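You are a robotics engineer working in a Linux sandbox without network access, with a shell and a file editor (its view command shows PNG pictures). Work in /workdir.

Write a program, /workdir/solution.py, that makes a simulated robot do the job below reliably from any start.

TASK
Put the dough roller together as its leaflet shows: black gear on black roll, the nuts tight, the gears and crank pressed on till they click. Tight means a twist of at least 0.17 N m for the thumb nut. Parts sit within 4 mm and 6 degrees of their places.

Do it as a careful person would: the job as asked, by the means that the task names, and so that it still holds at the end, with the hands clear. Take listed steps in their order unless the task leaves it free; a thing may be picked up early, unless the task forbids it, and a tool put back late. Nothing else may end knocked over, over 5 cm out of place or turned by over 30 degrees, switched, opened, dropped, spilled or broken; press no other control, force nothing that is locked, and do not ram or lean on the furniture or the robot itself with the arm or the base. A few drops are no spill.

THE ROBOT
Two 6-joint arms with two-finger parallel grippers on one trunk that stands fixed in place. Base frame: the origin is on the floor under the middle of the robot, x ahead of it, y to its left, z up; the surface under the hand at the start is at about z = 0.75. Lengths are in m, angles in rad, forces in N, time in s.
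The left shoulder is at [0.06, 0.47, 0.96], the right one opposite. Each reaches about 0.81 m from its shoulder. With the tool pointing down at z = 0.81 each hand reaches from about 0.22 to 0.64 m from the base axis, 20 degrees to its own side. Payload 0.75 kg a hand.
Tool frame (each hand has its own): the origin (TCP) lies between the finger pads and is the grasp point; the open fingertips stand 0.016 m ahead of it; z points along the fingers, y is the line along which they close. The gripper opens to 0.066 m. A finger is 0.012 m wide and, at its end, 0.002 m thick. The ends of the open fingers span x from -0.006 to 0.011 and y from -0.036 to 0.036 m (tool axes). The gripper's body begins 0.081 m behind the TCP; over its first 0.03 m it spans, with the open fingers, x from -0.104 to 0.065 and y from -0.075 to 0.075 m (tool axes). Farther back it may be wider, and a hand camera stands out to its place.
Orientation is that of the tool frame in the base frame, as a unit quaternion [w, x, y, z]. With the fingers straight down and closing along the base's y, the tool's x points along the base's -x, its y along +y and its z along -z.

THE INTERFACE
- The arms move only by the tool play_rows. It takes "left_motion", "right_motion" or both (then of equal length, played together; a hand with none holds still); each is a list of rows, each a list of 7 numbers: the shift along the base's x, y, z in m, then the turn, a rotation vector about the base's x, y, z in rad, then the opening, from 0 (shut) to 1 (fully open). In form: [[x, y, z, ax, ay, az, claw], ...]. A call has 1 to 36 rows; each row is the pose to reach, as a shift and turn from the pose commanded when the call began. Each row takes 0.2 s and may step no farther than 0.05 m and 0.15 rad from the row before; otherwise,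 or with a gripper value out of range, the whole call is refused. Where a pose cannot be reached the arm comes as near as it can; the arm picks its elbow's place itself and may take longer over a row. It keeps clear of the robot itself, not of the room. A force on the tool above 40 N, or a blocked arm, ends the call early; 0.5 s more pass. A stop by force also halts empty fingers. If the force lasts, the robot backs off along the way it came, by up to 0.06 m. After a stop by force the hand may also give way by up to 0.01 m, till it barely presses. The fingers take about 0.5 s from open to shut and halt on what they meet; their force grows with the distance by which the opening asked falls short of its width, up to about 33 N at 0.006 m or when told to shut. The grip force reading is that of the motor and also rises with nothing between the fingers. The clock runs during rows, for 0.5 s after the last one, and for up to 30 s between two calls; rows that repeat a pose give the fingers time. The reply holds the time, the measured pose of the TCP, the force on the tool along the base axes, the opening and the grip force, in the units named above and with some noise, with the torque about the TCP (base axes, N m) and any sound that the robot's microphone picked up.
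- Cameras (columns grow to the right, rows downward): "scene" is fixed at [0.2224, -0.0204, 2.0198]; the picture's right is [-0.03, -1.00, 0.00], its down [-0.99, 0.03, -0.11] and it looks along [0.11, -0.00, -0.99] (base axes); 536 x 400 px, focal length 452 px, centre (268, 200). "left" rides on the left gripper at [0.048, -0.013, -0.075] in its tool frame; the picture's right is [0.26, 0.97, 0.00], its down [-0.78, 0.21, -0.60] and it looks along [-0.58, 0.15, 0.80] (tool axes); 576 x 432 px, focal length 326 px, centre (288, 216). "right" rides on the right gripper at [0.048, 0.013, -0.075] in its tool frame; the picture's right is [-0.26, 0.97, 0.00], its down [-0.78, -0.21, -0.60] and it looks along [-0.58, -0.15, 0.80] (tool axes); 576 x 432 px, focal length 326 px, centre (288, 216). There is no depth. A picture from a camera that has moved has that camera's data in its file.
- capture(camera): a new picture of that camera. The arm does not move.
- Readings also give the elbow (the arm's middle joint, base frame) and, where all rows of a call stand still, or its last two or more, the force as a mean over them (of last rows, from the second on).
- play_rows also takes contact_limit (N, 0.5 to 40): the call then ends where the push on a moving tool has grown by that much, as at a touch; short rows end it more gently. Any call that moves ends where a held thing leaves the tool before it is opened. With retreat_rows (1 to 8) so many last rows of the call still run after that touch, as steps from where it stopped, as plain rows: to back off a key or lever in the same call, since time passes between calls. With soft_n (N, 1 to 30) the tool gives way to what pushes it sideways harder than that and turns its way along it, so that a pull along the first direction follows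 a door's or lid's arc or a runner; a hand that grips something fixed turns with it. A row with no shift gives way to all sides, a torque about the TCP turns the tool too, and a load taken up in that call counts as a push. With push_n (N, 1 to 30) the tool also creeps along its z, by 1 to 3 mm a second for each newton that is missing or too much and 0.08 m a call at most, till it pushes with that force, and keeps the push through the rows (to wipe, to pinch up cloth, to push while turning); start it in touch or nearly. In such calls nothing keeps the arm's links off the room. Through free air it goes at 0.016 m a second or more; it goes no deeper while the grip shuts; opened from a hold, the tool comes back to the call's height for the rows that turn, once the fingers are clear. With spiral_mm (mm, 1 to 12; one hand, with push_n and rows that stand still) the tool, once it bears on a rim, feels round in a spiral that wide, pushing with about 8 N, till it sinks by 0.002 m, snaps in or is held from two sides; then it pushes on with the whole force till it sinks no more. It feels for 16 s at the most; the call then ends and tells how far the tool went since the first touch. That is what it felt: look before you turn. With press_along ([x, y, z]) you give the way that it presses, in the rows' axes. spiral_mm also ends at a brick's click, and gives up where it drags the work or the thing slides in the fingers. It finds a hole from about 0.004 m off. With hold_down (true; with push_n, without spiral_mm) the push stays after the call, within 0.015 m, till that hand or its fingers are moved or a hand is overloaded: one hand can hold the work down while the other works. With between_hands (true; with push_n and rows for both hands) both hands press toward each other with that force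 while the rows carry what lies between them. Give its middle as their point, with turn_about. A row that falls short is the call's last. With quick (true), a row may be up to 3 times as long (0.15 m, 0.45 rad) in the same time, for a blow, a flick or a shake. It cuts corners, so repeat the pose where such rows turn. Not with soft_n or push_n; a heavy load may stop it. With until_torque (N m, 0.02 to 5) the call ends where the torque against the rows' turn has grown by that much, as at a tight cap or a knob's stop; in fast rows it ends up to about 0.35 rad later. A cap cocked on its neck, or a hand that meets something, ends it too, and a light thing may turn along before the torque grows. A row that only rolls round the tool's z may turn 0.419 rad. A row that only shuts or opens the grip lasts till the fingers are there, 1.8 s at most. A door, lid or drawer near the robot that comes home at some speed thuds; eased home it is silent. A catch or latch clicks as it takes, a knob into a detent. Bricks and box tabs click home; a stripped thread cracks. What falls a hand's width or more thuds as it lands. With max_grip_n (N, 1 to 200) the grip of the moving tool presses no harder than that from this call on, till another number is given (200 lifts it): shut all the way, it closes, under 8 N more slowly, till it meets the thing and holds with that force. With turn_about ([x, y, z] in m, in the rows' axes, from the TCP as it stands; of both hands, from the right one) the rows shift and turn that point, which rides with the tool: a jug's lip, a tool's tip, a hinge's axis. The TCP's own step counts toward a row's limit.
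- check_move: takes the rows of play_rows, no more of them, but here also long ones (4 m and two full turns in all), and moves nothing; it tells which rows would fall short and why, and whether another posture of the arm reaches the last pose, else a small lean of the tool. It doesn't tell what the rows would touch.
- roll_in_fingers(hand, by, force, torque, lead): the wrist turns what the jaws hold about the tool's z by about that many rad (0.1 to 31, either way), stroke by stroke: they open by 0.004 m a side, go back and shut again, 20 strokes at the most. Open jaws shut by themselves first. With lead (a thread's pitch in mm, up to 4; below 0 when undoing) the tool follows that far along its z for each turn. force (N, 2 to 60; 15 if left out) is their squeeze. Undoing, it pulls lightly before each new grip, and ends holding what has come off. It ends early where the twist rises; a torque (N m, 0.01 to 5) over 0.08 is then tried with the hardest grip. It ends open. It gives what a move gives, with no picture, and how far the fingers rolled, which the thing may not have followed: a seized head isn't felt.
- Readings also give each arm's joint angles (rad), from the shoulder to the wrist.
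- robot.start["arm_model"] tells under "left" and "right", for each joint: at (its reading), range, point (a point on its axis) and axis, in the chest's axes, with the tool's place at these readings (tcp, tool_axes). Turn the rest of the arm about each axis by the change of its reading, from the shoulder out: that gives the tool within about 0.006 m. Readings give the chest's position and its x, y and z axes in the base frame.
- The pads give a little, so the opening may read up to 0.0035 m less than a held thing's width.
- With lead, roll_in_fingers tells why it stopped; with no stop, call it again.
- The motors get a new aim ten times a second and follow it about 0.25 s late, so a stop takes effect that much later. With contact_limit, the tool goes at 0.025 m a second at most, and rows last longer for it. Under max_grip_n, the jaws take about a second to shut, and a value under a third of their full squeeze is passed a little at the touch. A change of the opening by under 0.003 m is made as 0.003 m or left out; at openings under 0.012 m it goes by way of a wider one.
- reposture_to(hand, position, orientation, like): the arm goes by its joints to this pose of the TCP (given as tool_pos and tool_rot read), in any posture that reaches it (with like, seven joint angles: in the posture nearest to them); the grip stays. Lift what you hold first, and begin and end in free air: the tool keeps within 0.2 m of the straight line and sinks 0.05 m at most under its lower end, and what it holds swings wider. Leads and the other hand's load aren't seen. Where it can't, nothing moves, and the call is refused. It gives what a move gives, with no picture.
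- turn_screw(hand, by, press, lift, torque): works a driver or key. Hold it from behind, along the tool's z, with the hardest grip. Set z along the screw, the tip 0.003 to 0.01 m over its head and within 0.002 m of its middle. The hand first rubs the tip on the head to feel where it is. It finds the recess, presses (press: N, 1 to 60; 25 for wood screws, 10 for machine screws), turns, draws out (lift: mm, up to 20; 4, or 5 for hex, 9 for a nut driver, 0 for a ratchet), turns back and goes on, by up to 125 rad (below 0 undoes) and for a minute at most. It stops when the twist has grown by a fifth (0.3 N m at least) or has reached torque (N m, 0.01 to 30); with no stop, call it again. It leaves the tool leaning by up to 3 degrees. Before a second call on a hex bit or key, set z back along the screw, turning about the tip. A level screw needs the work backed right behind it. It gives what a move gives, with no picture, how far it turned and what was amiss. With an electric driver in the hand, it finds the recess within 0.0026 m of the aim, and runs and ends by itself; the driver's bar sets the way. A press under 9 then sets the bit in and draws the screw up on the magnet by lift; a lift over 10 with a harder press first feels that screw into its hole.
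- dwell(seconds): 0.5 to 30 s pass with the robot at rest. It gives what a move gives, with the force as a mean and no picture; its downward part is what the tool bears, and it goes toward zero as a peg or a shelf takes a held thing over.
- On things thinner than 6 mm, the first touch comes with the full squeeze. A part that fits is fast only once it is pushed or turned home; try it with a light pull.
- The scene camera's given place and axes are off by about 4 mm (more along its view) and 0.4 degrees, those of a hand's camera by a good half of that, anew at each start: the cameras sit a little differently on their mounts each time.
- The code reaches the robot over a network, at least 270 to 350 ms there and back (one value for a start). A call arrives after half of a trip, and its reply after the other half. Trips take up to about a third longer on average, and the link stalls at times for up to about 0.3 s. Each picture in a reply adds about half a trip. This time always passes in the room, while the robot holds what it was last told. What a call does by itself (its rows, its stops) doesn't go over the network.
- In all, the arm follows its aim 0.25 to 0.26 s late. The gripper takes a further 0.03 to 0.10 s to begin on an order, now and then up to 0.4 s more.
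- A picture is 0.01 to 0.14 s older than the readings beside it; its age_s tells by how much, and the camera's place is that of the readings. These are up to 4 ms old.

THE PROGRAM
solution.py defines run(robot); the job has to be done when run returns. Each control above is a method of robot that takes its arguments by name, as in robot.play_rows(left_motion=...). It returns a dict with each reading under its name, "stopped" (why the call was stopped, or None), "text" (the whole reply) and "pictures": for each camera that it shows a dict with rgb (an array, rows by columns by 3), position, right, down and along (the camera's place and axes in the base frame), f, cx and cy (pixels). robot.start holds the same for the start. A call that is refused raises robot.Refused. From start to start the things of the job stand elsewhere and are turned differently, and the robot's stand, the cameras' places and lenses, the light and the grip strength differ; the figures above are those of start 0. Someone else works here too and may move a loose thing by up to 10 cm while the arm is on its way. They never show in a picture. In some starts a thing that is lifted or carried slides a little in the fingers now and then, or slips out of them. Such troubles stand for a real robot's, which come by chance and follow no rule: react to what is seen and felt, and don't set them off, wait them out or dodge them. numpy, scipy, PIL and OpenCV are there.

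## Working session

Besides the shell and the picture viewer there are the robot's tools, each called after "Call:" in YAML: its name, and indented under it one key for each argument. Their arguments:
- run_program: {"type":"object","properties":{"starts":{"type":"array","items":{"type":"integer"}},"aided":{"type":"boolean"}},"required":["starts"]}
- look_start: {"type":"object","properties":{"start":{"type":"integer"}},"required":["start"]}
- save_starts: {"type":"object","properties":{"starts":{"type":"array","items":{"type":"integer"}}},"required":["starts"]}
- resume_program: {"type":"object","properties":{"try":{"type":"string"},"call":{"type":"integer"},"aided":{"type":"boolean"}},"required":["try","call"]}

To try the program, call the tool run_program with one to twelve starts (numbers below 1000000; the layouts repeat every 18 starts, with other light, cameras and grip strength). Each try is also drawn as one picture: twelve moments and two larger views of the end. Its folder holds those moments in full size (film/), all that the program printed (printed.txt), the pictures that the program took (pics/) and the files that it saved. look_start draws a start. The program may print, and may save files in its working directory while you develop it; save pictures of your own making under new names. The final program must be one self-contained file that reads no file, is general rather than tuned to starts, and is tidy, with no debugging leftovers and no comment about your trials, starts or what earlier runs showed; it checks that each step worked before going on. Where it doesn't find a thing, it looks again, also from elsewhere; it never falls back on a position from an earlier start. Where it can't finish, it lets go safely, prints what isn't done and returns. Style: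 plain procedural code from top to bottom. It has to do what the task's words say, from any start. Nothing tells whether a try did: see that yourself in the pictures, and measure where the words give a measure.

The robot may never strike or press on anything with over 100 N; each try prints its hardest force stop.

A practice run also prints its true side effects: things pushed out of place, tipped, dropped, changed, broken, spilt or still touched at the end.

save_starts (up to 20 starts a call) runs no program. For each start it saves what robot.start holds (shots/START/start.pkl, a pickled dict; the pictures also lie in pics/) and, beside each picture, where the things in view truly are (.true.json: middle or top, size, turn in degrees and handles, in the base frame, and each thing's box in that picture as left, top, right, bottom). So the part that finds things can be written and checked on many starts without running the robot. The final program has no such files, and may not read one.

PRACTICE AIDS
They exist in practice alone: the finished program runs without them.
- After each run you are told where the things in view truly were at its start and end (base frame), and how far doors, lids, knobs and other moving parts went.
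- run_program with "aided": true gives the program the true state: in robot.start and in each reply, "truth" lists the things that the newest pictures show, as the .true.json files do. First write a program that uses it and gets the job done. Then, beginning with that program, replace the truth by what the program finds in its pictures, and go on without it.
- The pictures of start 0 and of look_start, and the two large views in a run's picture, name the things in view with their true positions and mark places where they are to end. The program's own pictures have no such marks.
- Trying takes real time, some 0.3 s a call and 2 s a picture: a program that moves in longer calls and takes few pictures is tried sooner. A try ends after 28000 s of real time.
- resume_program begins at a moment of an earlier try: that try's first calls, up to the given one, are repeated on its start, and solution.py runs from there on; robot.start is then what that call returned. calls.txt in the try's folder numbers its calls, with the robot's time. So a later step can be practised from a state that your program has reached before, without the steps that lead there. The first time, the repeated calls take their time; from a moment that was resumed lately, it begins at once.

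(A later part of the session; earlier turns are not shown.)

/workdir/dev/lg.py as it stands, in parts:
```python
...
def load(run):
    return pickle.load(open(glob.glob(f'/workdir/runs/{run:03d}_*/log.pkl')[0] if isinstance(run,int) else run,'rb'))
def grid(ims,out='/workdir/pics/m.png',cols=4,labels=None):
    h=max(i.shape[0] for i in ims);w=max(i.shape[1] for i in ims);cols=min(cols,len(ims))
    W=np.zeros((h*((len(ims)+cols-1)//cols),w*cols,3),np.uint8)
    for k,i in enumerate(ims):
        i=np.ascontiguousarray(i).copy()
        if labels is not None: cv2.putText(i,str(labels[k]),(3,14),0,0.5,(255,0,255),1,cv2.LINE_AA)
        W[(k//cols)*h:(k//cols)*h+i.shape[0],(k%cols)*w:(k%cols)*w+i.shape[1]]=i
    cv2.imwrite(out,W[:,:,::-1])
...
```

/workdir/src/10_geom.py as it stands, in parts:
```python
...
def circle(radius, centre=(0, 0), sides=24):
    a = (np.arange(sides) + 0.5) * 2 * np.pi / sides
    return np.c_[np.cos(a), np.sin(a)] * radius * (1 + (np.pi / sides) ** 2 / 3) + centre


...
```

```bash
cd /workdir; cat src/85_frame.py dev/hooks.py dev/x2.py dev/mock.py dev/lib.py build.sh dev/plot.py dev/lg.py
```

```text
# ---------------------------------------------------------------- bringing the frame within reach

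STUDS = np.array([(x, y, 0.114) for x in (-0.0701, 0.0701) for y in (-0.0441, 0.0441)])
FOOTPRINT = np.array([(x, y, 0) for x in np.linspace(-0.125, 0.125, 26) for y in np.linspace(-0.075, 0.075, 16)])


def working_place():
    """The place nearest to the frame's own from which each stud can be reached with a hand pointing straight down."""
    T = frame_pose()
    xs, ys, yaws = np.meshgrid(np.arange(TABLE['near'] + 0.06, T[0, 3] + 0.005, 0.005), T[1, 3] + np.arange(-0.09, 0.091, 0.005),
                               np.arctan2(T[1, 0], T[0, 0]) + np.radians(np.arange(-12, 12.1, 2)))
    places = poses(np.c_[xs.ravel(), ys.ravel(), np.full(xs.size, T[2, 3])], turns(2, yaws.ravel()))

    def placed(points):
        return points @ np.swapaxes(places[:, :3, :3], 1, 2) + places[:, None, :3, 3]
    reach = np.min([norm(placed(STUDS)[..., :2] - arm['shoulder'][:2]) for arm in ARMS.values()], 0).max(1)
    outline = placed(FOOTPRINT[[0, 7, 15, -16, -8, -1]])
    cost = norm(places[:, :3, 3] - T[:3, 3]) + 0.1 * np.abs(yaws.ravel() + np.pi / 2) + 300 * np.maximum(reach - 0.555, 0) ** 2
    cost += 3 * np.maximum(TABLE['near'] + 0.004 - outline[..., 0].min(1), 0)
    for board in things_named('rack board', 'gear board'):
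        gaps = (np.abs(apply(inv(board['T']), outline)[..., :2]) - board['shape']['solids'][0].max((0, 1))[:2]).max(-1).min(1)
        cost += 30 * np.maximum(0.012 - gaps, 0)
    return places[cost.argmin()]


def between_poses(A, B, count):
    return np.array([nudged(A, difference(B, A) * share) for share in np.linspace(0, 1, count)])


def corridor_to(place):
    return np.vstack([apply(T, FOOTPRINT) for T in between_poses(frame_pose(), place, 4)])


def frame_holds(place):
    """A grasp on the frame for each hand that suits the whole way to the place, with the hands clear of each other."""
    frame = things_named('frame')[0]
    cloud, stops, options = obstacles(frame), between_poses(frame['T'], place, 3), []
    for arm in ARMS.values():
        options.append([])
        for grasp in grasps_of(frame['shape']):
            stances = [stance(arm, T @ grasp['tools'][0], grasp, -0.002 * EZ, cloud) for T in stops]
            if all(q is not None for _, q in stances) and np.abs(stances[0][1] - stances[-1][1]).max() < 1.5:
                qs = np.array([q for _, q in stances])
                options[-1].append(dict(arm=arm, grasp=grasp, q=qs[0], cost=grasp['cost'] + np.mean([cost for cost, _ in stances]),
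                                        balls=arm_balls(arm, qs + joint_error(arm, qs))))
    pairs = [(a, b) for a in options[0] for b in options[1] if a['grasp']['point'][0] < 0 < b['grasp']['point'][0]
             and (norm(a['balls'][0][:, :, None] - b['balls'][0][:, None]) - a['balls'][1] - a['balls'][1][:, None]).min() > 0.015]
    if not pairs:
        raise Setback('no way to hold the frame')
    return min(pairs, key=lambda pair: pair[0]['cost'] + pair[1]['cost'])


def put_aside(thing, keep_out):
    """Moves a loose part to a free spot away from some points."""
    inspect(thing)
    grasps, cloud = grasps_of(thing['shape']), obstacles(thing)
    holds = cheapest_way(site(thing['T'], way_out(thing), grasps), None, staging(thing['shape'], grasps, cloud, keep_out), grasps, cloud)[1]
    if not holds:
        raise Setback(f"no way to move the {thing['shape']['name']}")
    pick(thing, holds[0])
    set_down(holds[0]['arm'], holds[1])


def drag(holds, place):
    """Slides the frame to a place with both hands."""
    frame, arms = things_named('frame')[0], [hold['arm'] for hold in holds]
    for arm, hold in zip(arms, holds):
        arm['claw'] = hold['grasp']['opening'] / OPEN
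        on_frame = hold['grasp']['tools'][0]
        travel(arm, straight(arm, backed(frame['T'] @ on_frame, STAND_OFF), 0.02, hold['q'])[-1])
        tool = frame_seen(look(arm['hand'])) @ on_frame
        glide(arm, backed(tool, 0.02), within=0.0015)
        glide(arm, tool, 0.005, 0.002)
    if all([grip(arm, hold['grasp']) for arm, hold in zip(arms, holds)]):
        start, lead = frame['T'], np.zeros(6)
        seats = [inv(start) @ tool_of(arm) for arm in arms]
        before = np.array([apply(tool_of(arm), (0, 0, 0.01)) for arm in arms])
        for _ in range(12):
            change = difference(place, frame['T'])
            note('  drag', change * [1000, 1000, 1000, 57, 57, 57], lead[:3] * 1000, [NOW['read'][h + '_contact_force'] for h in ARMS])  #dev
            if norm(change[:2]) < 0.003 and abs(change[5]) < 0.025:
                break
            goal = nudged(frame['T'], change * min(1, 0.05 / norm(change[:2])))
            stops = between_poses(frame['T'], nudged(goal, lead), 12)[1:]
            paths = {arm['hand']: aims_along(arm, [nearest_posture(arm, T @ on_frame, arm['q']) for T in stops])[0] for arm, on_frame in zip(arms, seats)}
            stopped = play(paths)['stopped']
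            after = np.array([apply(tool_of(arm), (0, 0, 0.01)) for arm in arms])
            spin = np.cross(unit(before[1] - before[0]), unit(after[1] - after[0]))[2]
            frame['T'] = nudged(start, np.r_[(after - before).mean(0) * (1, 1, 0), 0, 0, np.arcsin(spin)], before.mean(0))
            lead = np.clip(lead + 0.8 * difference(goal, frame['T']), -np.array([0.025, 0.015, 0, 0, 0, 0.1]), [0.025, 0.015, 0, 0, 0, 0.1])
            if stopped:
                break
        play({arm['hand']: [resting_aim(arm, arm['q'])] * 2 for arm in arms})
    for arm, hold in zip(arms, holds):
        let_go(arm, hold['grasp']['opening'])


def refit_frame(sightings, count):
    """Finds the frame anew with both hands' cameras and adds the pictures to their calibration."""
    frame, views = things_named('frame')[0], []
    for arm in ARMS.values():
        views += close_views(arm, apply(frame['T'], STUDS * (1, 1, 0.6)), count, ())
    for reaches in ((16, 12, 8, 6, 4, 3), (4, 3, 2)):
        found = fit(views, frame['shape'], frame['T'], belief(LYING_FLAT), reaches, all_but(frame), 3)
        frame['T'] = found['T']
        new = sightings_of(frame, views, found)
        calibrate(sightings + new, views)
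    note('frame refit', found['edges'], np.array([s['misfit'] for s in new]), truth_error(frame['shape'], frame['T']))  #dev
    return new


def bring_frame_near(sightings):
    frame = things_named('frame')[0]
    for _ in range(2):
        place = working_place()
        if norm(place[:3, 3] - frame['T'][:3, 3]) < 0.009:
            break
        corridor = corridor_to(place)
        for thing in THINGS:
            if thing['state'] == 'loose' and cKDTree(corridor[:, :2]).query(apply(thing['T'], cloud_of(thing['shape']))[:, :2])[0].min() < 0.012:
                put_aside(thing, np.vstack([corridor + shift for shift in (0.03 * EY, -0.03 * EY, -0.08 * EX)]))
        before = dict(frame)
        sightings = [dict(s, thing=before) if s['thing'] is frame else s for s in sightings]
        drag(frame_holds(place), place)
        sightings += refit_frame(sightings, 3)


# ======== dev hooks
import pickle, time, traceback, sys
np.set_printoptions(precision=2, suppress=True, linewidth=170)
LOGF = open('log.pkl', 'wb'); TR = open('trace.txt', 'w', buffering=1); NOW = dict(clock=0, calls=0, pics=0, read=None, truth=None)
def note(*a): print(f"[{NOW['calls']} {NOW['clock']:.0f}s cpu{time.process_time():.0f} p{NOW['pics']}]", *a, file=TR)
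def keep(**d): pickle.dump(d, LOGF); LOGF.flush()
def state():
    return dict(arms={h: {k: v for k, v in a.items() if k not in ('held', 'sample view')} for h, a in ARMS.items()}, scene=SCENE_CALIBRATION.copy(), table=dict(TABLE), casts=dict(CASTS),
                things=[dict({k: v for k, v in t.items() if k not in ('shape', 'views', 'grasp')}, name=t['shape']['name']) for t in THINGS], held={h: [t is a['held'] for t in THINGS] for h, a in ARMS.items()})
class Spy:
    def __init__(s, r): s.r = r; s.Refused = r.Refused; s.start = r.start; NOW['read'] = r.start
    def __getattr__(s, name):
        def f(**kw):
            NOW['calls'] += 1
            try: r = getattr(s.r, name)(**kw)
            except s.Refused as e: note('REFUSED', name, e); raise
            if r.get('truth'): NOW['truth'] = r['truth']
            if name == 'capture':
                p = dict(r['pictures'][kw['camera']]); p['rgb'] = cv2.imencode('.png', p['rgb'])[1]
                keep(cam=kw['camera'], pic=p, read={k: v for k, v in NOW['read'].items() if k not in ('pictures', 'arm_model', 'truth')}, truth=r.get('truth'), state=state(), call=NOW['calls'], where=[f.name for f in traceback.extract_stack()[-7:-1]])
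                NOW['pics'] += 1
            else:
                NOW['read'] = r; NOW['clock'] = r['clock']
                extra = [l for l in r['text'].split('\n') if not l.startswith(('left_', 'right_', 'clock', 'chest', 'left joints allow', 'right joints allow')) and l.strip()]
                if r['stopped'] or extra or name not in ('play_rows', 'reposture_to'): note(name, r['stopped'], ' | '.join(extra)[:400])
                NOW['extra'] = extra
            return r
        return f
def begin(robot):
    LINK['robot'] = Spy(robot); set_up_arms(robot.start)
def run(robot):
    begin(robot)
    try: experiment(robot)
    except BaseException: note(traceback.format_exc()); print('EXC', traceback.format_exc().split('\n')[-2][:150])
    keep(cam='state', state=state())
NAMES={'frame':'roller frame','tray':'flour catcher','guard':'finger guard','chute':'feed chute','block':'bearing block','bar':'clamp bar','cover':'gear cover','nut':'thumb nut','white gear':'white roll gear','black gear':'black roll gear','drive roll':'drive roll','idler roll':'idler roll','crank':'crank'}
TRUTH = {}; SNAPS = []
def truth_of(name, c):
    tt = [t for t in (NOW['truth'] or []) if NAMES[name] in t['name']]
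    return min(tt, key=lambda t: norm(c - t['centre'])) if tt else None
def truth_error(shape, T):
    c = apply(T, shape['middle']); t = truth_of(shape['name'], c)
    return f"at {np.round(c * 1000)} up {T[2, :3]}" + (f" err {np.round((c - t['centre']) * 1000)} tilt {t.get('tilt')}" if t else '')
def truth_seat(step):
    f = truth_of('frame', np.zeros(3)); c = apply(frame_pose() @ step['T'], KINDS[step['name']]['middle']); t = truth_of(step['name'], c)
    if not (f and t): return None
    F = pose(np.array(f['centre']) * (1, 1, 0) + 0.75 * EZ, frame_pose()[:3, :3])
    return np.round((apply(inv(F), t['centre']) - apply(step['T'], KINDS[step['name']]['middle'])) * 1000, 1), t.get('tilt'), t.get('turn')
def snap(tag, views, shape, seen, others=()):
    for view, T in zip(views, seen):
        im = (255 * (np.clip((view['image'] / 15.) ** 2 - 8, 0, 255) / 255) ** 0.8).astype(np.uint8)
        idx = edges_in_view(view, shape, T, others)[0]
        keep(cam='snap', tag=tag + ' ' + shape['name'], call=NOW['calls'], jpg=cv2.imencode('.jpg', im, [cv2.IMWRITE_JPEG_QUALITY, 88])[1], uv=project(view, apply(T, shape['edge'][idx]))[0].astype(np.float32))
def experiment(robot):
    views, sightings = survey()
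    note('missing', take_stock(views, 0.3))
    bring_frame_near(sightings)
    keep(cam='state', state=state(), call=NOW['calls'], tag='frame')
    for i, step in enumerate(STEPS[:7]):
        for attempt in range(4):
            try:
                thing = min([t for t in things_named(step['name']) if t['state'] == 'loose'], key=lambda t: norm(middle_of(t) - frame_pose()[:3, 3]))
                inspect(thing)
                r = plan(thing, step)
                note('PLAN', i, step['name'], r and (r[0]['arm']['hand'], r[0]['grasp']['point'] * 1000, r[0]['tool'][:3, 2], r[1]['tool'][:3, 2], r[2]))
                if not r: return
                arm = r[0]['arm']; pick(thing, r[0])
                if not r[2]: set_down(arm, r[1]); continue
                lower_in(arm, r[1], step); check_seat(arm, thing, step); thing['state'] = 'fixed'
                keep(cam='state', state=state(), call=NOW['calls'], tag=i)
                break
            except Setback as e:
                note('SETBACK', e)
                for arm in ARMS.values():
                    if arm['held']: return
# kinematics-only mock with a flat-shaded renderer: catches plain code errors offline.  usage: mock.py N(things of run 11)
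import sys,os,pickle,runpy,numpy as np,cv2
from scipy.spatial.transform import Rotation
os.makedirs('/tmp/mock',exist_ok=True);os.chdir('/tmp/mock')
G={};exec(compile(open('/workdir/solution.py').read(),'solution.py','exec'),G);globals().update({k:G[k] for k in('chain','pose','inv','apply','nudged','postures','KINDS','unit','norm','faces_of','box','finger_poses','turn')})
n=int(sys.argv[1]);START=pickle.load(open(f'/workdir/shots/{n}/start.pkl','rb'))
W=[dict(name=a,T=T) for a,T in pickle.load(open(f'/workdir/dev/things{n}.pkl','rb'))]
COL=dict(teal=(60,150,130),red=(190,50,45),yellow=(220,175,30),wood=(200,160,105),black=(45,45,48),steel=(200,200,205),white=(240,240,238))
G['set_up_arms'](START);A={h:dict(a,calibration=np.zeros(24),w=0.066) for h,a in G['ARMS'].items()}
near=min(apply(w['T'],KINDS[w['name']]['corners'])[:,0].min() for w in W if 'board' in w['name'])-0.035
def render(T,f,size):
    S=2;im=np.full((size[0]*S,size[1]*S,3),100,np.uint8);F=[]
    items=[(box(near*1000,near*1000+800,-690 if n in(4,5) else -640,560,725,750),(150,150,150),-2)]
    for w in W:
        sh=KINDS[w['name']]
        for k,s in enumerate(sh['solids']):
            d=norm(sh['skin']-s.mean((0,1)));c=sh['colour'][np.argmin(np.abs(G['depth_outside'](dict(planes=faces_of(s),starts=[0]),sh['skin'])))]
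            items.append((apply(w['T'],s),COL[c],-1 if k==0 and w['name'] in('frame','rack board','gear board') else 0))
    for a in A.values():
        for M in finger_poses(chain(a,a['q'])[0],a['w']): items.append((apply(M,KINDS['finger']['solids'][0]),(30,30,30),0))
    for s,c,lay in items:
        m=s.shape[1];pl=faces_of(s)
        for P,p in zip([np.array([s[0,i],s[0,(i+1)%m],s[1,(i+1)%m],s[1,i]]) for i in range(m)]+[s[0],s[1]],pl):
            if p[:3]@T[:3,3]>p[3]:
                C=apply(inv(T),P);o=[]
                for a,b in zip(C,np.roll(C,-1,0)):
                    if a[2]>.005:o.append(a)
                    if (a[2]>.005)!=(b[2]>.005):o.append(a+(b-a)*(.005-a[2])/(b[2]-a[2]))
                if len(o)>2: C=np.array(o);F.append((lay,-norm(C.mean(0)),(C[:,:2]/C[:,2:]*f+np.array(size[::-1])/2)*S-0.5,np.array(c)*(0.65+0.35*p[:3]@unit([.4,.25,1]))))
    for _,_,uv,c in sorted(F,key=lambda x:x[:2]): cv2.fillConvexPoly(im,np.clip(uv*4,-1e6,1e6).round().astype(np.int32),c.tolist(),cv2.LINE_8,2)
    return cv2.resize(im,size[::-1],interpolation=cv2.INTER_AREA)
class Robot:
    class Refused(Exception): pass
    start=START;clock=0
    def reply(s):
        r=dict(clock=round(s.clock,1),stopped=None,text='')
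        for h,a in A.items():
            T=chain(a,a['q'])[0];x,y,z,w=Rotation.from_matrix(T[:3,:3]).as_quat()
            r.update({h+'_tool_pos':T[:3,3].tolist(),h+'_tool_rot':[w,x,y,z],h+'_joint angles':np.insert(a['q'],2,0).tolist(),h+'_gripper_width':a['w']})
        return r
    def go(s,a,T,like):
        q=postures(a,T)[0];d=np.nan_to_num(np.abs(q-like).max(1),nan=9)
        if d.min()>8: print('mock: unreachable');return
        a['cmd']=T;a['qc']=q[d.argmin()];g=G['gravity_load'](a,a['qc']);c=a['qc']+G['SAG']*g;b=G['BAND']+G['BAND_PER_LOAD']*abs(g);a['q']=np.clip(a['q'],c-b,c+b)
    def reposture_to(s,hand,position,orientation,like):
        w,x,y,z=orientation;s.go(A[hand],pose(position,Rotation.from_quat([x,y,z,w]).as_matrix()),np.delete(like,2));s.clock+=3;return s.reply()
    def play_rows(s,**kw):
        for h,a in A.items():
            if h+'_motion' in kw:
                R=np.array(kw[h+'_motion']);d=np.diff(np.vstack([np.zeros(7),R]),axis=0);assert len(R)<=36 and norm(d[:,:3]).max()<=.05
                assert max(norm(G['turn_vector'](turn(x[3:6])@turn(y[3:6]).T)) for x,y in zip(R,np.vstack([np.zeros(7),R])))<=.15
                T=a['cmd']
                for r in R: s.go(a,nudged(T,r[:6]),a['qc'])
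                a['w']=R[-1,6]*0.066
        s.clock+=0.85+0.2*len(R);return s.reply()
    def dwell(s,seconds): s.clock+=seconds;return s.reply()
    def capture(s,camera):
        p=dict(START['pictures'][camera]);T=G['camera_as_given'](p)
        if camera in A: a=A[camera];T=chain(a,a['q'])[0]@a['given mount'];p.update(position=T[:3,3],right=T[:3,0],down=T[:3,1],along=T[:3,2]);T=chain(a,a['q'])[0]@a['mount']
        p['rgb']=render(T,p['f'],p['rgb'].shape[:2]);cv2.imwrite('/tmp/mock/last.png',p['rgb'][...,::-1]);return dict(pictures={camera:p})
G['run'](Robot());print(open('trace.txt').read()[-int(sys.argv[2]) if len(sys.argv)>2 else -1500:])
import sys,glob,time,pickle; sys.path.insert(0,'/workdir/dev')
for f in sorted(glob.glob('/workdir/src/*.py')): exec(compile(open(f).read(),f,'exec'))
from lg import load,grid
np.set_printoptions(precision=2,suppress=True,linewidth=170)
def show(view,items,sc=1,size=None,centre=None,others=(),cols=((255,0,255),(0,255,0),(0,200,255))):
    im=np.clip((view['image']/15.)**2-8,0,255);im=(255*(im/255)**0.8).astype(np.uint8)
    im[view['free']==0]=im[view['free']==0]*[1,0.8,0.8]
    if size is None: o=np.zeros(2);size=im.shape[1::-1]
    else:
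        if centre is None: centre=project(view,apply(items[0][1],items[0][0]['middle']))[0]
        o=np.array(centre)-np.array(size)/2
    im=cv2.warpAffine(im,np.array([[sc,0,-o[0]*sc],[0,sc,-o[1]*sc]]),(int(size[0]*sc),int(size[1]*sc)),flags=cv2.INTER_CUBIC)
    for it in items:
        sh,T=it[:2];idx=edges_in_view(view,sh,T,[t for t in others if t['T'] is not T])[0]
        if len(idx)==0: continue
        for p in (project(view,apply(T,sh['edge'][idx]))[0]-o)*sc: cv2.circle(im,tuple(int(x) for x in np.round(p*16)),int(8+3*min(sc,2)),cols[it[2] if len(it)>2 else 0],-1,cv2.LINE_AA,4)
    return im
def views11(n):
    L=load(f'/workdir/runs/011_start{n}/log.pkl');CASTS.clear();THINGS.clear();set_up_arms(L[0]['start']);return L
def view_of(l):
    take_readings(l['read']);return make_view(l['cam'],l['pic'])
def calibrated(n):
    L=views11(n);c,s,T=pickle.load(open(f'/workdir/dev/cal{n}.pkl','rb'));SCENE_CALIBRATION[:]=s
    for h in c: ARMS[h]['calibration'],ARMS[h]['mount']=c[h]
    V=[view_of(l) for l in L[1:]]
    for v,l in zip(V,L[1:]): v['tag']=l['tag'];v['l']=l
    return V,T
def rect(V,T,lo,hi,z,sc=2,step=20):
    # best-view mosaic on plane z of frame T (mm); picture right=+x, up=+y
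    a=np.arange(lo[0],hi[0],1/sc);b=np.arange(hi[1],lo[1],-1/sc)
    P=apply(T,np.insert(np.stack(np.meshgrid(a,b),-1),2,z,axis=2)*MM);best=np.zeros(P.shape[:2]);out=np.zeros(P.shape,np.uint8)
    for v in V:
        uv,d=project(v,P);r=v['T'][:3,3]-P;w=in_sight(v,P)*v['f']/norm(r)*unit(r)[...,2]**4
        im=pixels(v['image'],uv);out[w>best]=im[w>best];best=np.maximum(best,w)
    out=(255*(np.clip((out/15.)**2-8,0,255)/255)**0.8).astype(np.uint8)
    for x in np.arange(np.ceil(lo[0]/step)*step,hi[0],step):
        for y in np.arange(np.ceil(lo[1]/step)*step,hi[1],step): cv2.circle(out,(int((x-lo[0])*sc),int((hi[1]-y)*sc)),1,(255,0,255),-1)
        if x%(2*step)==0: cv2.putText(out,f'{x:.0f}',(int((x-lo[0])*sc)-10,out.shape[0]-3),0,0.35,(0,0,255),1,cv2.LINE_AA)
    for y in np.arange(np.ceil(lo[1]/step)*step,hi[1],step):
        if y%(2*step)==0: cv2.putText(out,f'{y:.0f}',(1,int((hi[1]-y)*sc)+4),0,0.35,(0,0,255),1,cv2.LINE_AA)
    return out
def flat(x,y,yaw=-90,z=0.75): return pose((x,y,z),turn(EZ*np.radians(yaw)))
#!/bin/bash
# ./build.sh [dev script]  -> solution.py
cd /workdir; if [ -n "$1" ]; then cat src/*.py dev/hooks.py "$@" > solution.py; else cat src/*.py | grep -v '#dev$' > solution.py; fi; python3 -m py_compile solution.py && wc -l solution.py
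import numpy as np,cv2
COL=[(200,0,0),(0,140,0),(0,0,220),(200,120,0),(160,0,160),(0,150,150)]
def plot(series,title='',size=(300,220),lines=True):
    im=np.full((size[1],size[0],3),255,np.uint8)
    X=np.concatenate([s[0] for s in series]);Y=np.concatenate([s[1] for s in series])
    x0,x1,y0,y1=X.min(),X.max()+1e-12,Y.min(),Y.max()+1e-12
    f=lambda x,y:(int(8+(x-x0)/(x1-x0)*(size[0]-16)),int(size[1]-18-(y-y0)/(y1-y0)*(size[1]-36)))
    if y0<0<y1: cv2.line(im,f(x0,0),f(x1,0),(200,200,200))
    for k,(x,y) in enumerate(series):
        P=[f(a,b) for a,b in zip(x,y)]
        if lines: cv2.polylines(im,[np.array(P)],False,COL[k%6],1,cv2.LINE_AA)
        for p in P: cv2.circle(im,p,1,COL[k%6],-1)
    cv2.putText(im,f'{title} y[{y0:.3g},{y1:.3g}]',(2,12),0,0.42,(0,0,0),1,cv2.LINE_AA);cv2.putText(im,f'x[{x0:.3g},{x1:.3g}]',(2,size[1]-3),0,0.42,(0,0,0),1,cv2.LINE_AA)
    return im
import pickle,sys,numpy as np,cv2,glob
def load(run):
    return pickle.load(open(glob.glob(f'/workdir/runs/{run:03d}_*/log.pkl')[0] if isinstance(run,int) else run,'rb'))
def grid(ims,out='/workdir/pics/m.png',cols=4,labels=None):
    h=max(i.shape[0] for i in ims);w=max(i.shape[1] for i in ims);cols=min(cols,len(ims))
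    W=np.zeros((h*((len(ims)+cols-1)//cols),w*cols,3),np.uint8)
    for k,i in enumerate(ims):
        i=np.ascontiguousarray(i).copy()
        if labels is not None: cv2.putText(i,str(labels[k]),(3,14),0,0.5,(255,0,255),1,cv2.LINE_AA)
        W[(k//cols)*h:(k//cols)*h+i.shape[0],(k%cols)*w:(k%cols)*w+i.shape[1]]=i
    cv2.imwrite(out,W[:,:,::-1])
if __name__=='__main__':
    L=load(int(sys.argv[1]));tag=sys.argv[2];sc=float(sys.argv[3]);cols=int(sys.argv[4]);b=list(map(int,sys.argv[5:9])) or [0,0,576,432]
    idx=[i for i,l in enumerate(L) if l['tag']==tag] if not tag[0].isdigit() else list(map(int,tag.split(',')))
    grid([cv2.resize(L[i]['pic']['rgb'][b[1]:b[3],b[0]:b[2]],None,fx=sc,fy=sc,interpolation=cv2.INTER_CUBIC if sc>1 else cv2.INTER_AREA) for i in idx],cols=cols,labels=idx)
```

```bash
cd /workdir; cat > dev/sn.py <<'E'
# sn.py RUN START [tag-substring|call range a-b] [zoom] : shows snaps with overlay, cropped round the overlay
import sys,glob,pickle,numpy as np,cv2
sys.path.insert(0,'/workdir/dev');from lg import grid
def stream(run,start):
    f=open(glob.glob(f'/workdir/runs/{int(run):03d}_start{start}/log.pkl')[0],'rb');L=[]
    while True:
        try:L.append(pickle.load(f))
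        except Exception:return L
if __name__=='__main__':
    L=stream(*sys.argv[1:3]);sel=sys.argv[3].split(',');W=int(sys.argv[4]) if len(sys.argv)>4 else 380;ims=[];lab=[]
    def ok(l):
        r=[s for s in sel if s[0].isdigit()];t=[s for s in sel if not s[0].isdigit()]
        return (not r or any(int(s.split('-')[0])<=l['call']<=int(s.split('-')[-1]) for s in r)) and (not t or any(s in l['tag'] for s in t))
    for l in L:
        if l['cam']=='snap' and ok(l):
            im=cv2.imdecode(l['jpg'],1);uv=l['uv']
            if len(uv):c=(uv.min(0)+uv.max(0))/2;s=np.clip(np.ptp(uv,axis=0).max()*1.3,130,576)
            else:c=np.array([288,216]);s=576
            k=W/s;o=c-np.array([s,s*.8])/2
            im=cv2.warpAffine(im,np.array([[k,0,-o[0]*k],[0,k,-o[1]*k]]),(W,int(W*.8)),flags=cv2.INTER_CUBIC)
            for p in (uv-o)*k:cv2.circle(im,tuple(int(x) for x in np.round(p*16)),11,(255,0,255),-1,cv2.LINE_AA,4)
            ims.append(im);lab.append(f"{l['call']} {l['tag']}")
    print(len(ims));grid(ims[:16],cols=max(1,1540//W),labels=lab)
E
./build.sh dev/x2.py
```

```text
2184 solution.py
```

Call:
run_program:
  starts: [6,7,9]
  aided: true

```text
start 6: the program ran to its end; ended at 689 s after 285 calls; force stops 0; side effects: none; picture: runs/014_start6/film.png
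truly, at the start (base frame, m): roller frame middle [0.51, 0.052, 0.807], turned -89.0 degrees; flour catcher middle [0.564, -0.214, 0.767], turned -11.0 degrees; finger guard middle [0.508, 0.416, 0.772], turned 155.0 degrees; feed chute middle [0.724, 0.278, 0.765], turned -178.0 degrees; bearing block middle [0.359, -0.096, 0.763], turned 68.0 degrees; clamp bar middle [0.6, -0.577, 0.76], turned -48.0 degrees; bearing block middle [0.342, -0.26, 0.771], turned 123.0 degrees; clamp bar middle [0.425, -0.35, 0.768], turned -90.0 degrees; drive roll middle [0.377, 0.331, 0.779], turned -176.0 degrees; idler roll middle [0.438, 0.349, 0.779], turned -176.0 degrees; gear cover middle [0.569, -0.453, 0.814], turned -5.0 degrees; thumb nut middle [0.53, -0.337, 0.766], turned -137.0 degrees; thumb nut middle [0.379, -0.575, 0.758], turned 39.0 degrees; thumb nut middle [0.409, -0.162, 0.766], turned 140.0 degrees; thumb nut middle [0.358, -0.42, 0.766], turned -98.0 degrees; white roll gear middle [0.495, -0.41, 0.775], turned -180.0 degrees
truly, at the end (base frame, m): roller frame middle [0.407, 0.012, 0.807], turned -89.0 degrees; flour catcher middle [0.406, 0.013, 0.771], turned -88.0 degrees; finger guard middle [0.508, 0.416, 0.772], turned 155.0 degrees; feed chute middle [0.724, 0.278, 0.765], turned -178.0 degrees; bearing block middle [0.409, -0.057, 0.829], turned 91.0 degrees; clamp bar middle [0.6, -0.577, 0.76], turned -48.0 degrees; bearing block middle [0.406, 0.082, 0.829], turned -89.0 degrees; clamp bar middle [0.425, -0.35, 0.768], turned -90.0 degrees; drive roll middle [0.377, 0.331, 0.779], turned -176.0 degrees; idler roll middle [0.438, 0.349, 0.779], turned -176.0 degrees; gear cover middle [0.569, -0.453, 0.814], turned -5.0 degrees; thumb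 nut middle [0.53, -0.337, 0.766], turned -137.0 degrees; thumb nut middle [0.379, -0.575, 0.758], turned 39.0 degrees; thumb nut middle [0.409, -0.162, 0.766], turned 140.0 degrees; thumb nut middle [0.358, -0.42, 0.766], turned -98.0 degrees; white roll gear middle [0.495, -0.41, 0.775], turned -159.0 degrees

start 7: the program ran to its end; ended at 583 s after 234 calls; force stops 0; side effects: none; picture: runs/014_start7/film.png
truly, at the start (base frame, m): roller frame middle [0.464, 0.044, 0.807], turned -96.0 degrees; flour catcher middle [0.57, -0.196, 0.767], turned -178.0 degrees; finger guard middle [0.705, 0.325, 0.752], turned -100.0 degrees; feed chute middle [0.633, 0.162, 0.765], turned 124.0 degrees; bearing block middle [0.29, -0.178, 0.771], turned -128.0 degrees; clamp bar middle [0.425, -0.53, 0.764], turned -120.0 degrees; bearing block middle [0.724, -0.286, 0.763], turned 4.0 degrees; clamp bar middle [0.375, -0.35, 0.768], turned -90.0 degrees; drive roll middle [0.315, 0.334, 0.779], turned -178.0 degrees; idler roll middle [0.376, 0.35, 0.779], turned -178.0 degrees; gear cover middle [0.44, -0.181, 0.814], turned -10.0 degrees; thumb nut middle [0.431, -0.286, 0.766], turned 91.0 degrees; thumb nut middle [0.564, -0.446, 0.766], turned -22.0 degrees; thumb nut middle [0.534, -0.599, 0.758], turned 148.0 degrees; thumb nut middle [0.368, -0.282, 0.766], turned -73.0 degrees; white roll gear middle [0.445, -0.41, 0.775], turned -180.0 degrees
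truly, at the end (base frame, m): roller frame middle [0.403, 0.008, 0.807], turned -93.0 degrees; flour catcher middle [0.402, 0.011, 0.771], turned 87.0 degrees; finger guard middle [0.705, 0.325, 0.752], turned -100.0 degrees; feed chute middle [0.633, 0.162, 0.765], turned 124.0 degrees; bearing block middle [0.407, 0.077, 0.829], turned -93.0 degrees; clamp bar middle [0.425, -0.53, 0.764], turned -120.0 degrees; bearing block middle [0.715, -0.286, 0.763], turned 4.0 degrees; clamp bar middle [0.375, -0.35, 0.768], turned -90.0 degrees; drive roll middle [0.315, 0.334, 0.779], turned -178.0 degrees; idler roll middle [0.376, 0.35, 0.779], turned -178.0 degrees; gear cover middle [0.44, -0.181, 0.814], turned -10.0 degrees; thumb nut middle [0.431, -0.286, 0.766], turned 91.0 degrees; thumb nut middle [0.564, -0.446, 0.766], turned -22.0 degrees; thumb nut middle [0.534, -0.599, 0.758], turned 148.0 degrees; thumb nut middle [0.368, -0.282, 0.766], turned -73.0 degrees; hand crank middle [0.546, -0.342, 0.768], turned 0.0 degrees

start 9: the program ran to its end; ended at 1141 s after 480 calls; force stops 0; side effects: none; picture: runs/014_start9/film.png
truly, at the start (base frame, m): roller frame middle [0.504, -0.018, 0.807], turned -95.0 degrees; flour catcher middle [0.681, -0.084, 0.759], turned 106.0 degrees; finger guard middle [0.671, 0.073, 0.752], turned 37.0 degrees; feed chute middle [0.691, 0.279, 0.769], turned -121.0 degrees; bearing block middle [0.366, -0.484, 0.771], turned -37.0 degrees; clamp bar middle [0.371, -0.324, 0.768], turned -4.0 degrees; bearing block middle [0.36, -0.144, 0.763], turned 147.0 degrees; clamp bar middle [0.425, -0.4, 0.768], turned -90.0 degrees; drive roll middle [0.387, 0.31, 0.779], turned 172.0 degrees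; idler roll middle [0.45, 0.316, 0.779], turned 172.0 degrees; gear cover middle [0.571, -0.525, 0.814], turned -163.0 degrees; thumb nut middle [0.475, -0.294, 0.766], turned -80.0 degrees; thumb nut middle [0.757, -0.427, 0.758], turned 11.0 degrees; thumb nut middle [0.419, -0.334, 0.766], turned 20.0 degrees; thumb nut middle [0.674, -0.378, 0.761], turned -29.0 degrees; white roll gear middle [0.495, -0.46, 0.775], turned 180.0 degrees
truly, at the end (base frame, m): roller frame middle [0.401, -0.001, 0.807], turned -90.0 degrees; flour catcher middle [0.402, 0.007, 0.774], turned 90.0 degrees; finger guard middle [0.671, 0.073, 0.752], turned 37.0 degrees; feed chute middle [0.691, 0.279, 0.769], turned -121.0 degrees; bearing block middle [0.401, -0.07, 0.829], turned 90.0 degrees; clamp bar middle [0.4, 0.07, 0.852], turned -90.0 degrees; bearing block middle [0.4, 0.069, 0.829], turned -90.0 degrees; clamp bar middle [0.402, -0.07, 0.852], turned 90.0 degrees; drive roll middle [0.386, -0.027, 0.834], turned 0.0 degrees; idler roll middle [0.416, -0.012, 0.834], turned 0.0 degrees; gear cover middle [0.571, -0.525, 0.814], turned -163.0 degrees; thumb nut middle [0.475, -0.294, 0.766], turned -80.0 degrees; thumb nut middle [0.757, -0.427, 0.758], turned 11.0 degrees; thumb nut middle [0.419, -0.334, 0.766], turned 20.0 degrees; thumb nut middle [0.674, -0.378, 0.761], turned -29.0 degrees; white roll gear middle [0.495, -0.46, 0.775], turned -170.0 degrees
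```

```bash
cd /workdir; cut -c1-200 runs/014_start9/trace.txt | grep -v "stock\|line_up" | cut -c1-190
```

```text
[22 76s cpu4 p7] play_rows None right hand out of reach, approached as far as the arm can: row 33 (row 33: the arm can't take that pose from this posture; short by 0.031 m and 0.052 rad)
[65 216s cpu31 p23] missing []
[70 257s cpu32 p25] inspect block 0.64 at [ 361. -144.  762.] up [-0.    0.01  1.  ] err [ 1. -0. -1.] tilt 0
[72 262s cpu33 p26]   sight 0.7 342 [ 0.4  -1.15 -1.34]
[74 264s cpu33 p27]   sight 0.68 347 [ 0.56 -0.66 -0.86]
[76 269s cpu33 p27]   at grasp [ 0.55 -0.27  0.14] 
[77 271s cpu33 p27]   grip 22.6 of 23.0
[79 274s cpu33 p28]   held 0.61 [398] 1 [ 1.05 -0.5  -0.97  0.81  0.56  0.2 ] 22.6
[81 282s cpu33 p29]   held 0.61 [340] 1 [ 0.11  0.35 -0.13 -0.69  0.05 -0.19] 22.6
[83 288s cpu33 p29]   down 0.003 [2.12 0.37 4.52]
[88 300s cpu36 p30]   frame [0.66] [500] [-0.   -0.76  0.08  0.05  0.12  0.02]
[93 310s cpu36 p31]   frame [0.56] [459] [ 0.01 -0.11  0.5  -0.04 -0.03 -0.06]
[97 319s cpu36 p31]   grip 24.9 of 24.8
[98 320s cpu36 p31]   grip 24.9 of 24.8
[98 320s cpu36 p31]   drag [-102.39   20.      0.      0.      0.02    5.97] [0. 0. 0.] [[-0.4, 0.3, 2.2], [2.4, 1.2, -0.3]]
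[99 324s cpu36 p31]   drag [-62.5   11.35   0.     0.     0.02   3.16] [-7.34  0.75  0.  ] [[12.7, -7.3, 1.9], [8.8, 2.5, 0.6]]
[100 328s cpu36 p31]   drag [-16.18   2.94   0.     0.     0.02   0.61] [-9.65  1.17  0.  ] [[10.3, -5.8, 0.3], [8.2, 2.3, -0.7]]
[101 332s cpu36 p31]   drag [-0.13  0.4   0.    0.    0.02  0.07] [-9.75  1.49  0.  ] [[9.2, -5.6, -0.3], [8.9, 1.4, -0.4]]
[122 387s cpu38 p37] frame refit [0.65 0.69 0.7  0.71 0.66 0.71] [1.75 1.62 1.06 3.3  1.1  3.53] at [402.  -2. 807.] up [0. 0. 1.] err [ 1. -1.  0.] tilt 0
[126 395s cpu39 p39] inspect tray 0.59 at [682. -87. 758.] up [ 0.01 -0.02  1.  ] err [ 1. -3. -1.] tilt 0
[128 401s cpu40 p40] inspect tray 0.56 at [683. -88. 758.] up [0.   0.02 1.  ] err [ 2. -4. -1.] tilt 0
[128 401s cpu42 p40] PLAN 0 tray ('right', array([46.3,  0. , 12. ]), array([ 0.68,  0.19, -0.71]), array([ 0.35,  0.61, -0.71]), False)
[130 407s cpu42 p41]   sight 0.46 260 [ 1.91 -0.14 -0.3 ]
[132 410s cpu42 p42]   sight 0.39 248 [ 2.29  0.14 -0.3 ]
[139 424s cpu43 p42]   at grasp [1.68 0.95 3.03] 
[140 425s cpu43 p42]   grip 2.9 of 1.4
[142 429s cpu43 p43]   held 0.4 [162] 5 [ 0.18 -0.75  0.8   3.11  3.3  -3.83] 2.0
[144 434s cpu43 p44]   held 0.48 [161] 1 [-0.56 -0.14  1.31  0.46 -1.48 -0.47] 2.0
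[146 440s cpu43 p44]   down 0.003 [1.4  0.73 6.77]
[153 457s cpu44 p46] inspect tray 0.54 at [ 560. -137.  758.] up [-0.01 -0.    1.  ] err [ 0. -3. -1.] tilt 0
[155 462s cpu45 p47] inspect tray 0.55 at [ 560. -137.  757.] up [ 0.01 -0.    1.  ] err [ 0. -3. -2.] tilt 0
[155 462s cpu45 p47] PLAN 0 tray ('right', array([-12. ,  61.3,  12. ]), array([ 0., -0., -1.]), array([ 0., -0., -1.]), True)
[157 467s cpu45 p48]   sight 0.64 175 [ 1.27 -0.62 -3.36]
[159 470s cpu46 p49]   sight 0.48 118 [ 2.06 -2.72 -2.5 ]
[164 480s cpu46 p49]   at grasp [-0.58  0.08  0.06] 
[165 481s cpu46 p49]   grip 2.6 of 1.4
[167 484s cpu46 p50]   held 0.51 [41] 5 [ -1.56  -0.12   0.06  -2.14 -12.06  -1.63] 2.0
[169 490s cpu46 p51]   held 0.47 [43] 1 [ 0.78 -0.29 -0.88 -0.32  0.59 -0.7 ] 2.0
[169 490s cpu46 p51]   frame [0] [0] [0. 0. 0. 0. 0. 0.]
[175 500s cpu46 p52]   held 0.46 [42] 1 [-0.22 -0.15 -0.02  0.18 -0.47 -0.09] 2.0
[175 500s cpu46 p52]   frame [0] [0] [0. 0. 0. 0. 0. 0.]
[182 513s cpu46 p52]   entry [0. 0. 0.] -0.4 [ 0.87  0.57 -0.39]
[183 516s cpu46 p52]   lower 53 5.5
[184 518s cpu46 p52]   harder 6.6
[185 522s cpu46 p52]   lower 35 0.2
[186 524s cpu46 p52]   lower 17 1.6
[187 527s cpu46 p52]   lower 2 10.9
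[188 530s cpu46 p52]   harder 11.8
[194 539s cpu47 p54]   seat 0.53 [152 469] [-5.91  0.    4.5   1.42 -2.81  0.34] truth (array([-8. ,  1. ,  3.5]), 3, None)
[198 548s cpu48 p56] inspect block 0.64 at [ 606. -259.  771.] up [ 0. -0.  1.] err [-1. -4.  0.] tilt 0
[198 548s cpu48 p56] PLAN 1 block ('right', array([ 0.,  0., 18.]), array([ 0.25,  0.43, -0.87]), array([ 0.5 , -0.  , -0.87]), True)
[201 561s cpu48 p57]   sight 0.65 439 [1.53 1.08 0.45]
[203 563s cpu48 p58]   sight 0.61 426 [1.68 0.69 0.84]
[207 572s cpu48 p58]   at grasp [0.76 0.2  0.71] 
[208 574s cpu48 p58]   grip 22.6 of 23.0
[210 577s cpu48 p59]   held 0.54 [331] 5 [ 0.54 -0.07 -1.05 -0.57 -0.03  0.35] 22.6
[212 583s cpu48 p60]   held 0.54 [329] 1 [ 0.04  0.02 -0.04  0.02  0.2  -0.18] 22.6
[212 583s cpu48 p60]   frame [0.59] [238] [ 1.02 -0.76 -0.28 -0.41 -0.02 -0.02]
[222 600s cpu48 p61]   held 0.45 [313] 5 [ 0.6  -0.18 -1.31  0.49  5.07 -0.58] 22.6
[222 600s cpu48 p61]   frame [0.63] [245] [ 1.01 -0.94 -0.28 -0.45  0.09 -0.09]
[227 608s cpu49 p62]   held 0.47 [317] 1 [-0.01 -0.06  0.14  0.05  0.13  0.05] 22.6
[227 608s cpu49 p62]   frame [0.65] [207] [ 0.68 -0.97 -0.17 -0.4   0.19 -0.13]
[236 625s cpu49 p62]   entry [0. 0. 0.] 8.9 [-0.53  1.34  8.91]
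[238 627s cpu49 p63]   held 0.46 [318] 1 [-0.02 -0.01 -0.06  0.02  0.06  0.03] 22.6
[238 627s cpu49 p63]   frame [0.63] [207] [ 0.92 -0.89 -0.21 -0.4   0.09 -0.06]
[241 634s cpu49 p63]   entry [0. 0. 0.] 2.2 [ 0.43 -0.68  2.25]
[242 636s cpu49 p63]   lower 2 3.7
[243 639s cpu49 p63]   harder 7.3
[244 641s cpu49 p63]   lower -4 4.9
[250 652s cpu49 p65]   seat 0.59 [257 351] [ 1.29 -0.08 -0.4   0.36 -2.6  -0.27] truth (array([ 0.1, -1.3,  0. ]), 0, None)
[254 667s cpu50 p67] inspect block 0.66 at [ 361. -485.  771.] up [-0.01 -0.01  1.  ] err [-5. -1.  0.] tilt 0
[254 667s cpu50 p67] PLAN 2 block ('right', array([ 0.,  0., 18.]), array([-0.01, -0.01, -1.  ]), array([ 0., -0., -1.]), True)
[256 671s cpu50 p68]   sight 0.67 346 [ 1.68 -0.12 -0.44]
[258 674s cpu50 p69]   sight 0.67 349 [ 1.69 -0.05 -0.16]
[262 682s cpu50 p69]   at grasp [ 0.78 -0.34 -0.22] 
[263 684s cpu50 p69]   grip 22.6 of 23.0
[265 687s cpu51 p70]   held 0.59 [394] 1 [ 0.93 -0.51 -0.66  0.93  0.1   0.05] 22.6
[267 693s cpu51 p71]   held 0.53 [333] 1 [-0.    0.17 -0.19 -0.1  -0.08  0.64] 22.6
[267 693s cpu51 p71]   frame [0.57] [286] [ 0.26  1.62  5.14  0.97 -0.03 -0.07]
[274 707s cpu51 p71]   entry [0. 0. 0.] 0.8 [ 0.01 -0.66  0.77]
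[275 710s cpu51 p71]   lower 2 -0.3
[276 712s cpu51 p71]   lower -4 0.3
[282 722s cpu51 p73]   seat 0.63 [407 456] [-0.26  0.66 -0.89  0.08 -0.48 -0.  ] truth (array([-1.1,  1.3, -0. ]), 0, None)
[287 738s cpu52 p75] inspect idler roll 0.72 at [454. 312. 776.] up [ 0.   -0.01  1.  ] err [ 4. -4. -3.] tilt 90
[287 738s cpu52 p75] PLAN 3 idler roll ('left', array([3., 0., 0.]), array([-0.01,  0.  , -1.  ]), array([ 0.26, -0.  , -0.97]), True)
[289 746s cpu52 p76]   sight 0.69 120 [-1.21  2.42 -0.12]
[291 749s cpu52 p77]   sight 0.72 118 [-1.24  1.41  1.1 ]
[295 758s cpu52 p77]   at grasp [ 0.75 -0.27  0.48] 
[296 759s cpu52 p77]   grip 29.3 of 30.0
[298 762s cpu52 p78]   held 0.7 [98] 1 [ 0.24  0.18 -0.2  -0.   -0.86  0.04] 29.3
[300 768s cpu53 p79]   held 0.69 [97] 1 [ 0.49 -0.05 -0.76 -0.    0.55  0.04] 29.3
[300 768s cpu53 p79]   frame [0.71] [159] [-0.04 -0.16 -0.39  0.16  0.08 -0.25]
[309 783s cpu53 p80]   held 0.67 [96] 1 [ 0.6   0.01 -0.04 -0.   -0.38  0.1 ] 29.3
[309 783s cpu53 p80]   frame [0.74] [142] [-0.07 -0.11 -0.59  0.1   0.03  0.01]
[314 793s cpu53 p80]   entry [0. 0. 0.] 0.4 [-1.27  1.73  0.42]
[315 795s cpu53 p80]   lower 2 -0.3
[316 798s cpu53 p80]   lower -4 4.2
[322 808s cpu53 p82]   seat 0.67 [126 201] [-0.51  0.23 -0.87 -0.    0.57  0.04] truth (array([-2.3, -0.4, -0. ]), 90, None)
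[326 818s cpu54 p84] inspect drive roll 0.69 at [389. 307. 777.] up [-0.02 -0.25  0.97] err [ 3. -3. -2.] tilt 90
[326 818s cpu54 p84] PLAN 4 drive roll ('left', array([3., 0., 0.]), array([ 0.01, -0.  , -1.  ]), array([ 0.87, -0.  , -0.5 ]), True)
[328 823s cpu54 p85]   sight 0.85 122 [-0.18 -0.1   0.48]
[330 826s cpu55 p86]   sight 0.83 120 [-0.2  -0.79  1.16]
[335 836s cpu55 p86]   at grasp [-0.15 -0.17 -0.92] 
[336 838s cpu55 p86]   grip 29.3 of 30.0
[338 841s cpu55 p87]   held 0.81 [96] 1 [-0.54  0.1  -0.44  0.    0.89 -0.07] 29.3
[341 855s cpu55 p88]   held 0.78 [95] 1 [ 0.05 -0.03 -0.43 -0.    0.34 -0.07] 29.3
[341 855s cpu55 p88]   frame [0.58] [124] [ 0.21  0.03 -0.18  0.13  0.09 -0.01]
[346 863s cpu55 p89]   held 0.76 [95] 1 [ 0.46 -0.02 -0.17  0.   -0.29  0.05] 29.3
[346 863s cpu55 p89]   frame [0.69] [154] [ 0.07 -0.04  0.14 -0.01  0.05 -0.12]
[352 875s cpu55 p89]   entry [0. 0. 0.] -2.6 [-0.76  0.78 -2.57]
[353 877s cpu55 p89]   lower 2 -0.5
[354 879s cpu55 p89]   lower -4 5.1
[360 890s cpu56 p91]   seat 0.76 [107 223] [ 0.7  -0.26 -0.56 -0.    0.51 -0.03] truth (array([-1.2, -0.4,  0. ]), 90, None)
[365 908s cpu57 p93] inspect bar 0.66 at [ 369. -325.  768.] up [0.02 0.   1.  ] err [-2. -1.  0.] tilt 0
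[365 908s cpu57 p93] PLAN 5 bar ('right', array([ 0.,  0., 15.]), array([ 0.06,  0.7 , -0.71]), array([ 0.71, -0.  , -0.71]), True)
[368 920s cpu57 p94]   sight 0.6 426 [-0.64 -0.15  0.65]
[370 922s cpu57 p95]   sight 0.58 409 [-0.61 -0.13  1.29]
[372 928s cpu57 p95]   at grasp [-0.7  -0.4  -0.21] 
[373 929s cpu57 p95]   grip 14.8 of 12.0
[375 932s cpu57 p96]   held 0.65 [331] 1 [-1.43 -0.37 -0.08  0.5   1.63  1.09] 14.8
[378 946s cpu58 p97]   held 0.58 [315] 5 [ 0.02  0.03 -0.04 -0.18 -0.03 -0.12] 14.8
[378 946s cpu58 p97]   frame [0.74] [231] [ 0.72 -0.07 -0.89 -0.09  0.05  0.05]
[388 962s cpu58 p98]   held 0.57 [316] 1 [ 0.08  0.06  0.02 -0.2   0.33 -0.23] 14.8
[388 962s cpu58 p98]   frame [0.76] [198] [ 0.82  0.15 -0.92 -0.07  0.01  0.03]
[397 980s cpu58 p98]   entry [0. 0. 0.] 6.3 [0.78 0.5  6.27]
[399 982s cpu58 p99]   held 0.56 [316] 1 [ 0.17  0.13  0.11 -0.22  1.17 -0.68] 14.8
[399 982s cpu58 p99]   frame [0.76] [182] [ 0.77  0.03 -0.74 -0.1  -0.01 -0.01]
[404 992s cpu58 p99]   entry [0. 0. 0.] 0.6 [ 0.44 -1.16  0.6 ]
[405 994s cpu58 p99]   lower 2 1.7
[406 997s cpu58 p99]   lower -4 4.5
[412 1006s cpu58 p101]   seat 0.5 [399 344] [-0.61 -0.02  0.4  -0.82 -1.02  0.45] truth (array([-0.9, -1.3,  0. ]), 0, None)
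[416 1017s cpu59 p103] inspect bar 0.62 at [ 422. -402.  769.] up [-0.01 -0.    1.  ] err [-3. -2.  1.] tilt 0
[416 1017s cpu59 p103] PLAN 6 bar ('right', array([ 0.,  0., 15.]), array([ 0., -0., -1.]), array([ 0., -0., -1.]), True)
[418 1021s cpu60 p104]   sight 0.66 234 [ 0.47 -0.29  0.19]
[420 1024s cpu60 p105]   sight 0.55 349 [-0.31 -0.69  0.57]
[423 1031s cpu60 p105]   at grasp [-0.79 -0.6  -0.58] 
[424 1032s cpu60 p105]   grip 15.1 of 12.0
[427 1038s cpu60 p105] SETBACK the fingers missed the bar
[431 1048s cpu61 p107] inspect bar 0.65 at [ 422. -403.  769.] up [0.03 0.01 1.  ] err [-3. -2.  1.] tilt 0
[431 1048s cpu61 p107] PLAN 6 bar ('right', array([ 0.,  0., 15.]), array([ 0., -0., -1.]), array([ 0., -0., -1.]), True)
[433 1053s cpu61 p108]   sight 0.6 268 [ 1.29 -0.65 -0.18]
[435 1055s cpu61 p109]   sight 0.61 339 [ 0.31 -0.82  0.85]
[438 1062s cpu61 p109]   at grasp [-0.1  -0.17  0.47] 
[439 1064s cpu61 p109]   grip 13.0 of 12.0
[441 1067s cpu61 p110]   held 0.59 [203] 1 [-0.18 -0.23  0.64  1.88 -0.16 -0.08] 13.0
[443 1074s cpu61 p111]   held 0.52 [218] 5 [ 0.19 -0.17 -0.84  0.65  0.04  0.1 ] 13.0
[443 1074s cpu61 p111]   frame [0.65] [209] [ 0.1   0.64  0.22  0.07 -0.09 -0.07]
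[448 1082s cpu61 p112]   held 0.51 [218] 1 [ 0.21 -0.03 -0.35  0.43  0.21 -0.02] 13.0
[448 1082s cpu61 p112]   frame [0.63] [166] [-0.21  0.72 -0.13  0.02  0.09 -0.12]
[453 1092s cpu61 p112]   entry [0. 0. 0.] 6.5 [1.23 0.48 6.51]
[455 1094s cpu61 p113]   held 0.49 [191] 1 [-0.01 -0.03 -0.13  0.11 -0.28 -0.08] 13.0
[455 1094s cpu61 p113]   frame [0.65] [169] [-0.31  0.66  0.11  0.01  0.13 -0.14]
[460 1105s cpu61 p113]   entry [0. 0. 0.] 7.5 [1.86 1.53 7.47]
[462 1107s cpu62 p114]   held 0.51 [191] 1 [-0.17  0.28  0.03 -0.5   1.42  0.47] 13.0
[462 1107s cpu62 p114]   frame [0.61] [182] [ 0.02  0.88  0.26  0.12 -0.06 -0.08]
[472 1126s cpu62 p114]   entry [1. 0. 0.] 0.3 [ 1.11 -0.96  0.31]
[473 1128s cpu62 p114]   lower 2 1.3
[474 1130s cpu62 p114]   lower -4 6.0
[480 1140s cpu62 p116]   seat 0.57 [333 379] [-0.24  0.32  0.18  0.19 -3.93  0.08] truth (array([-1.1,  1.3, -0. ]), 0, None)
```

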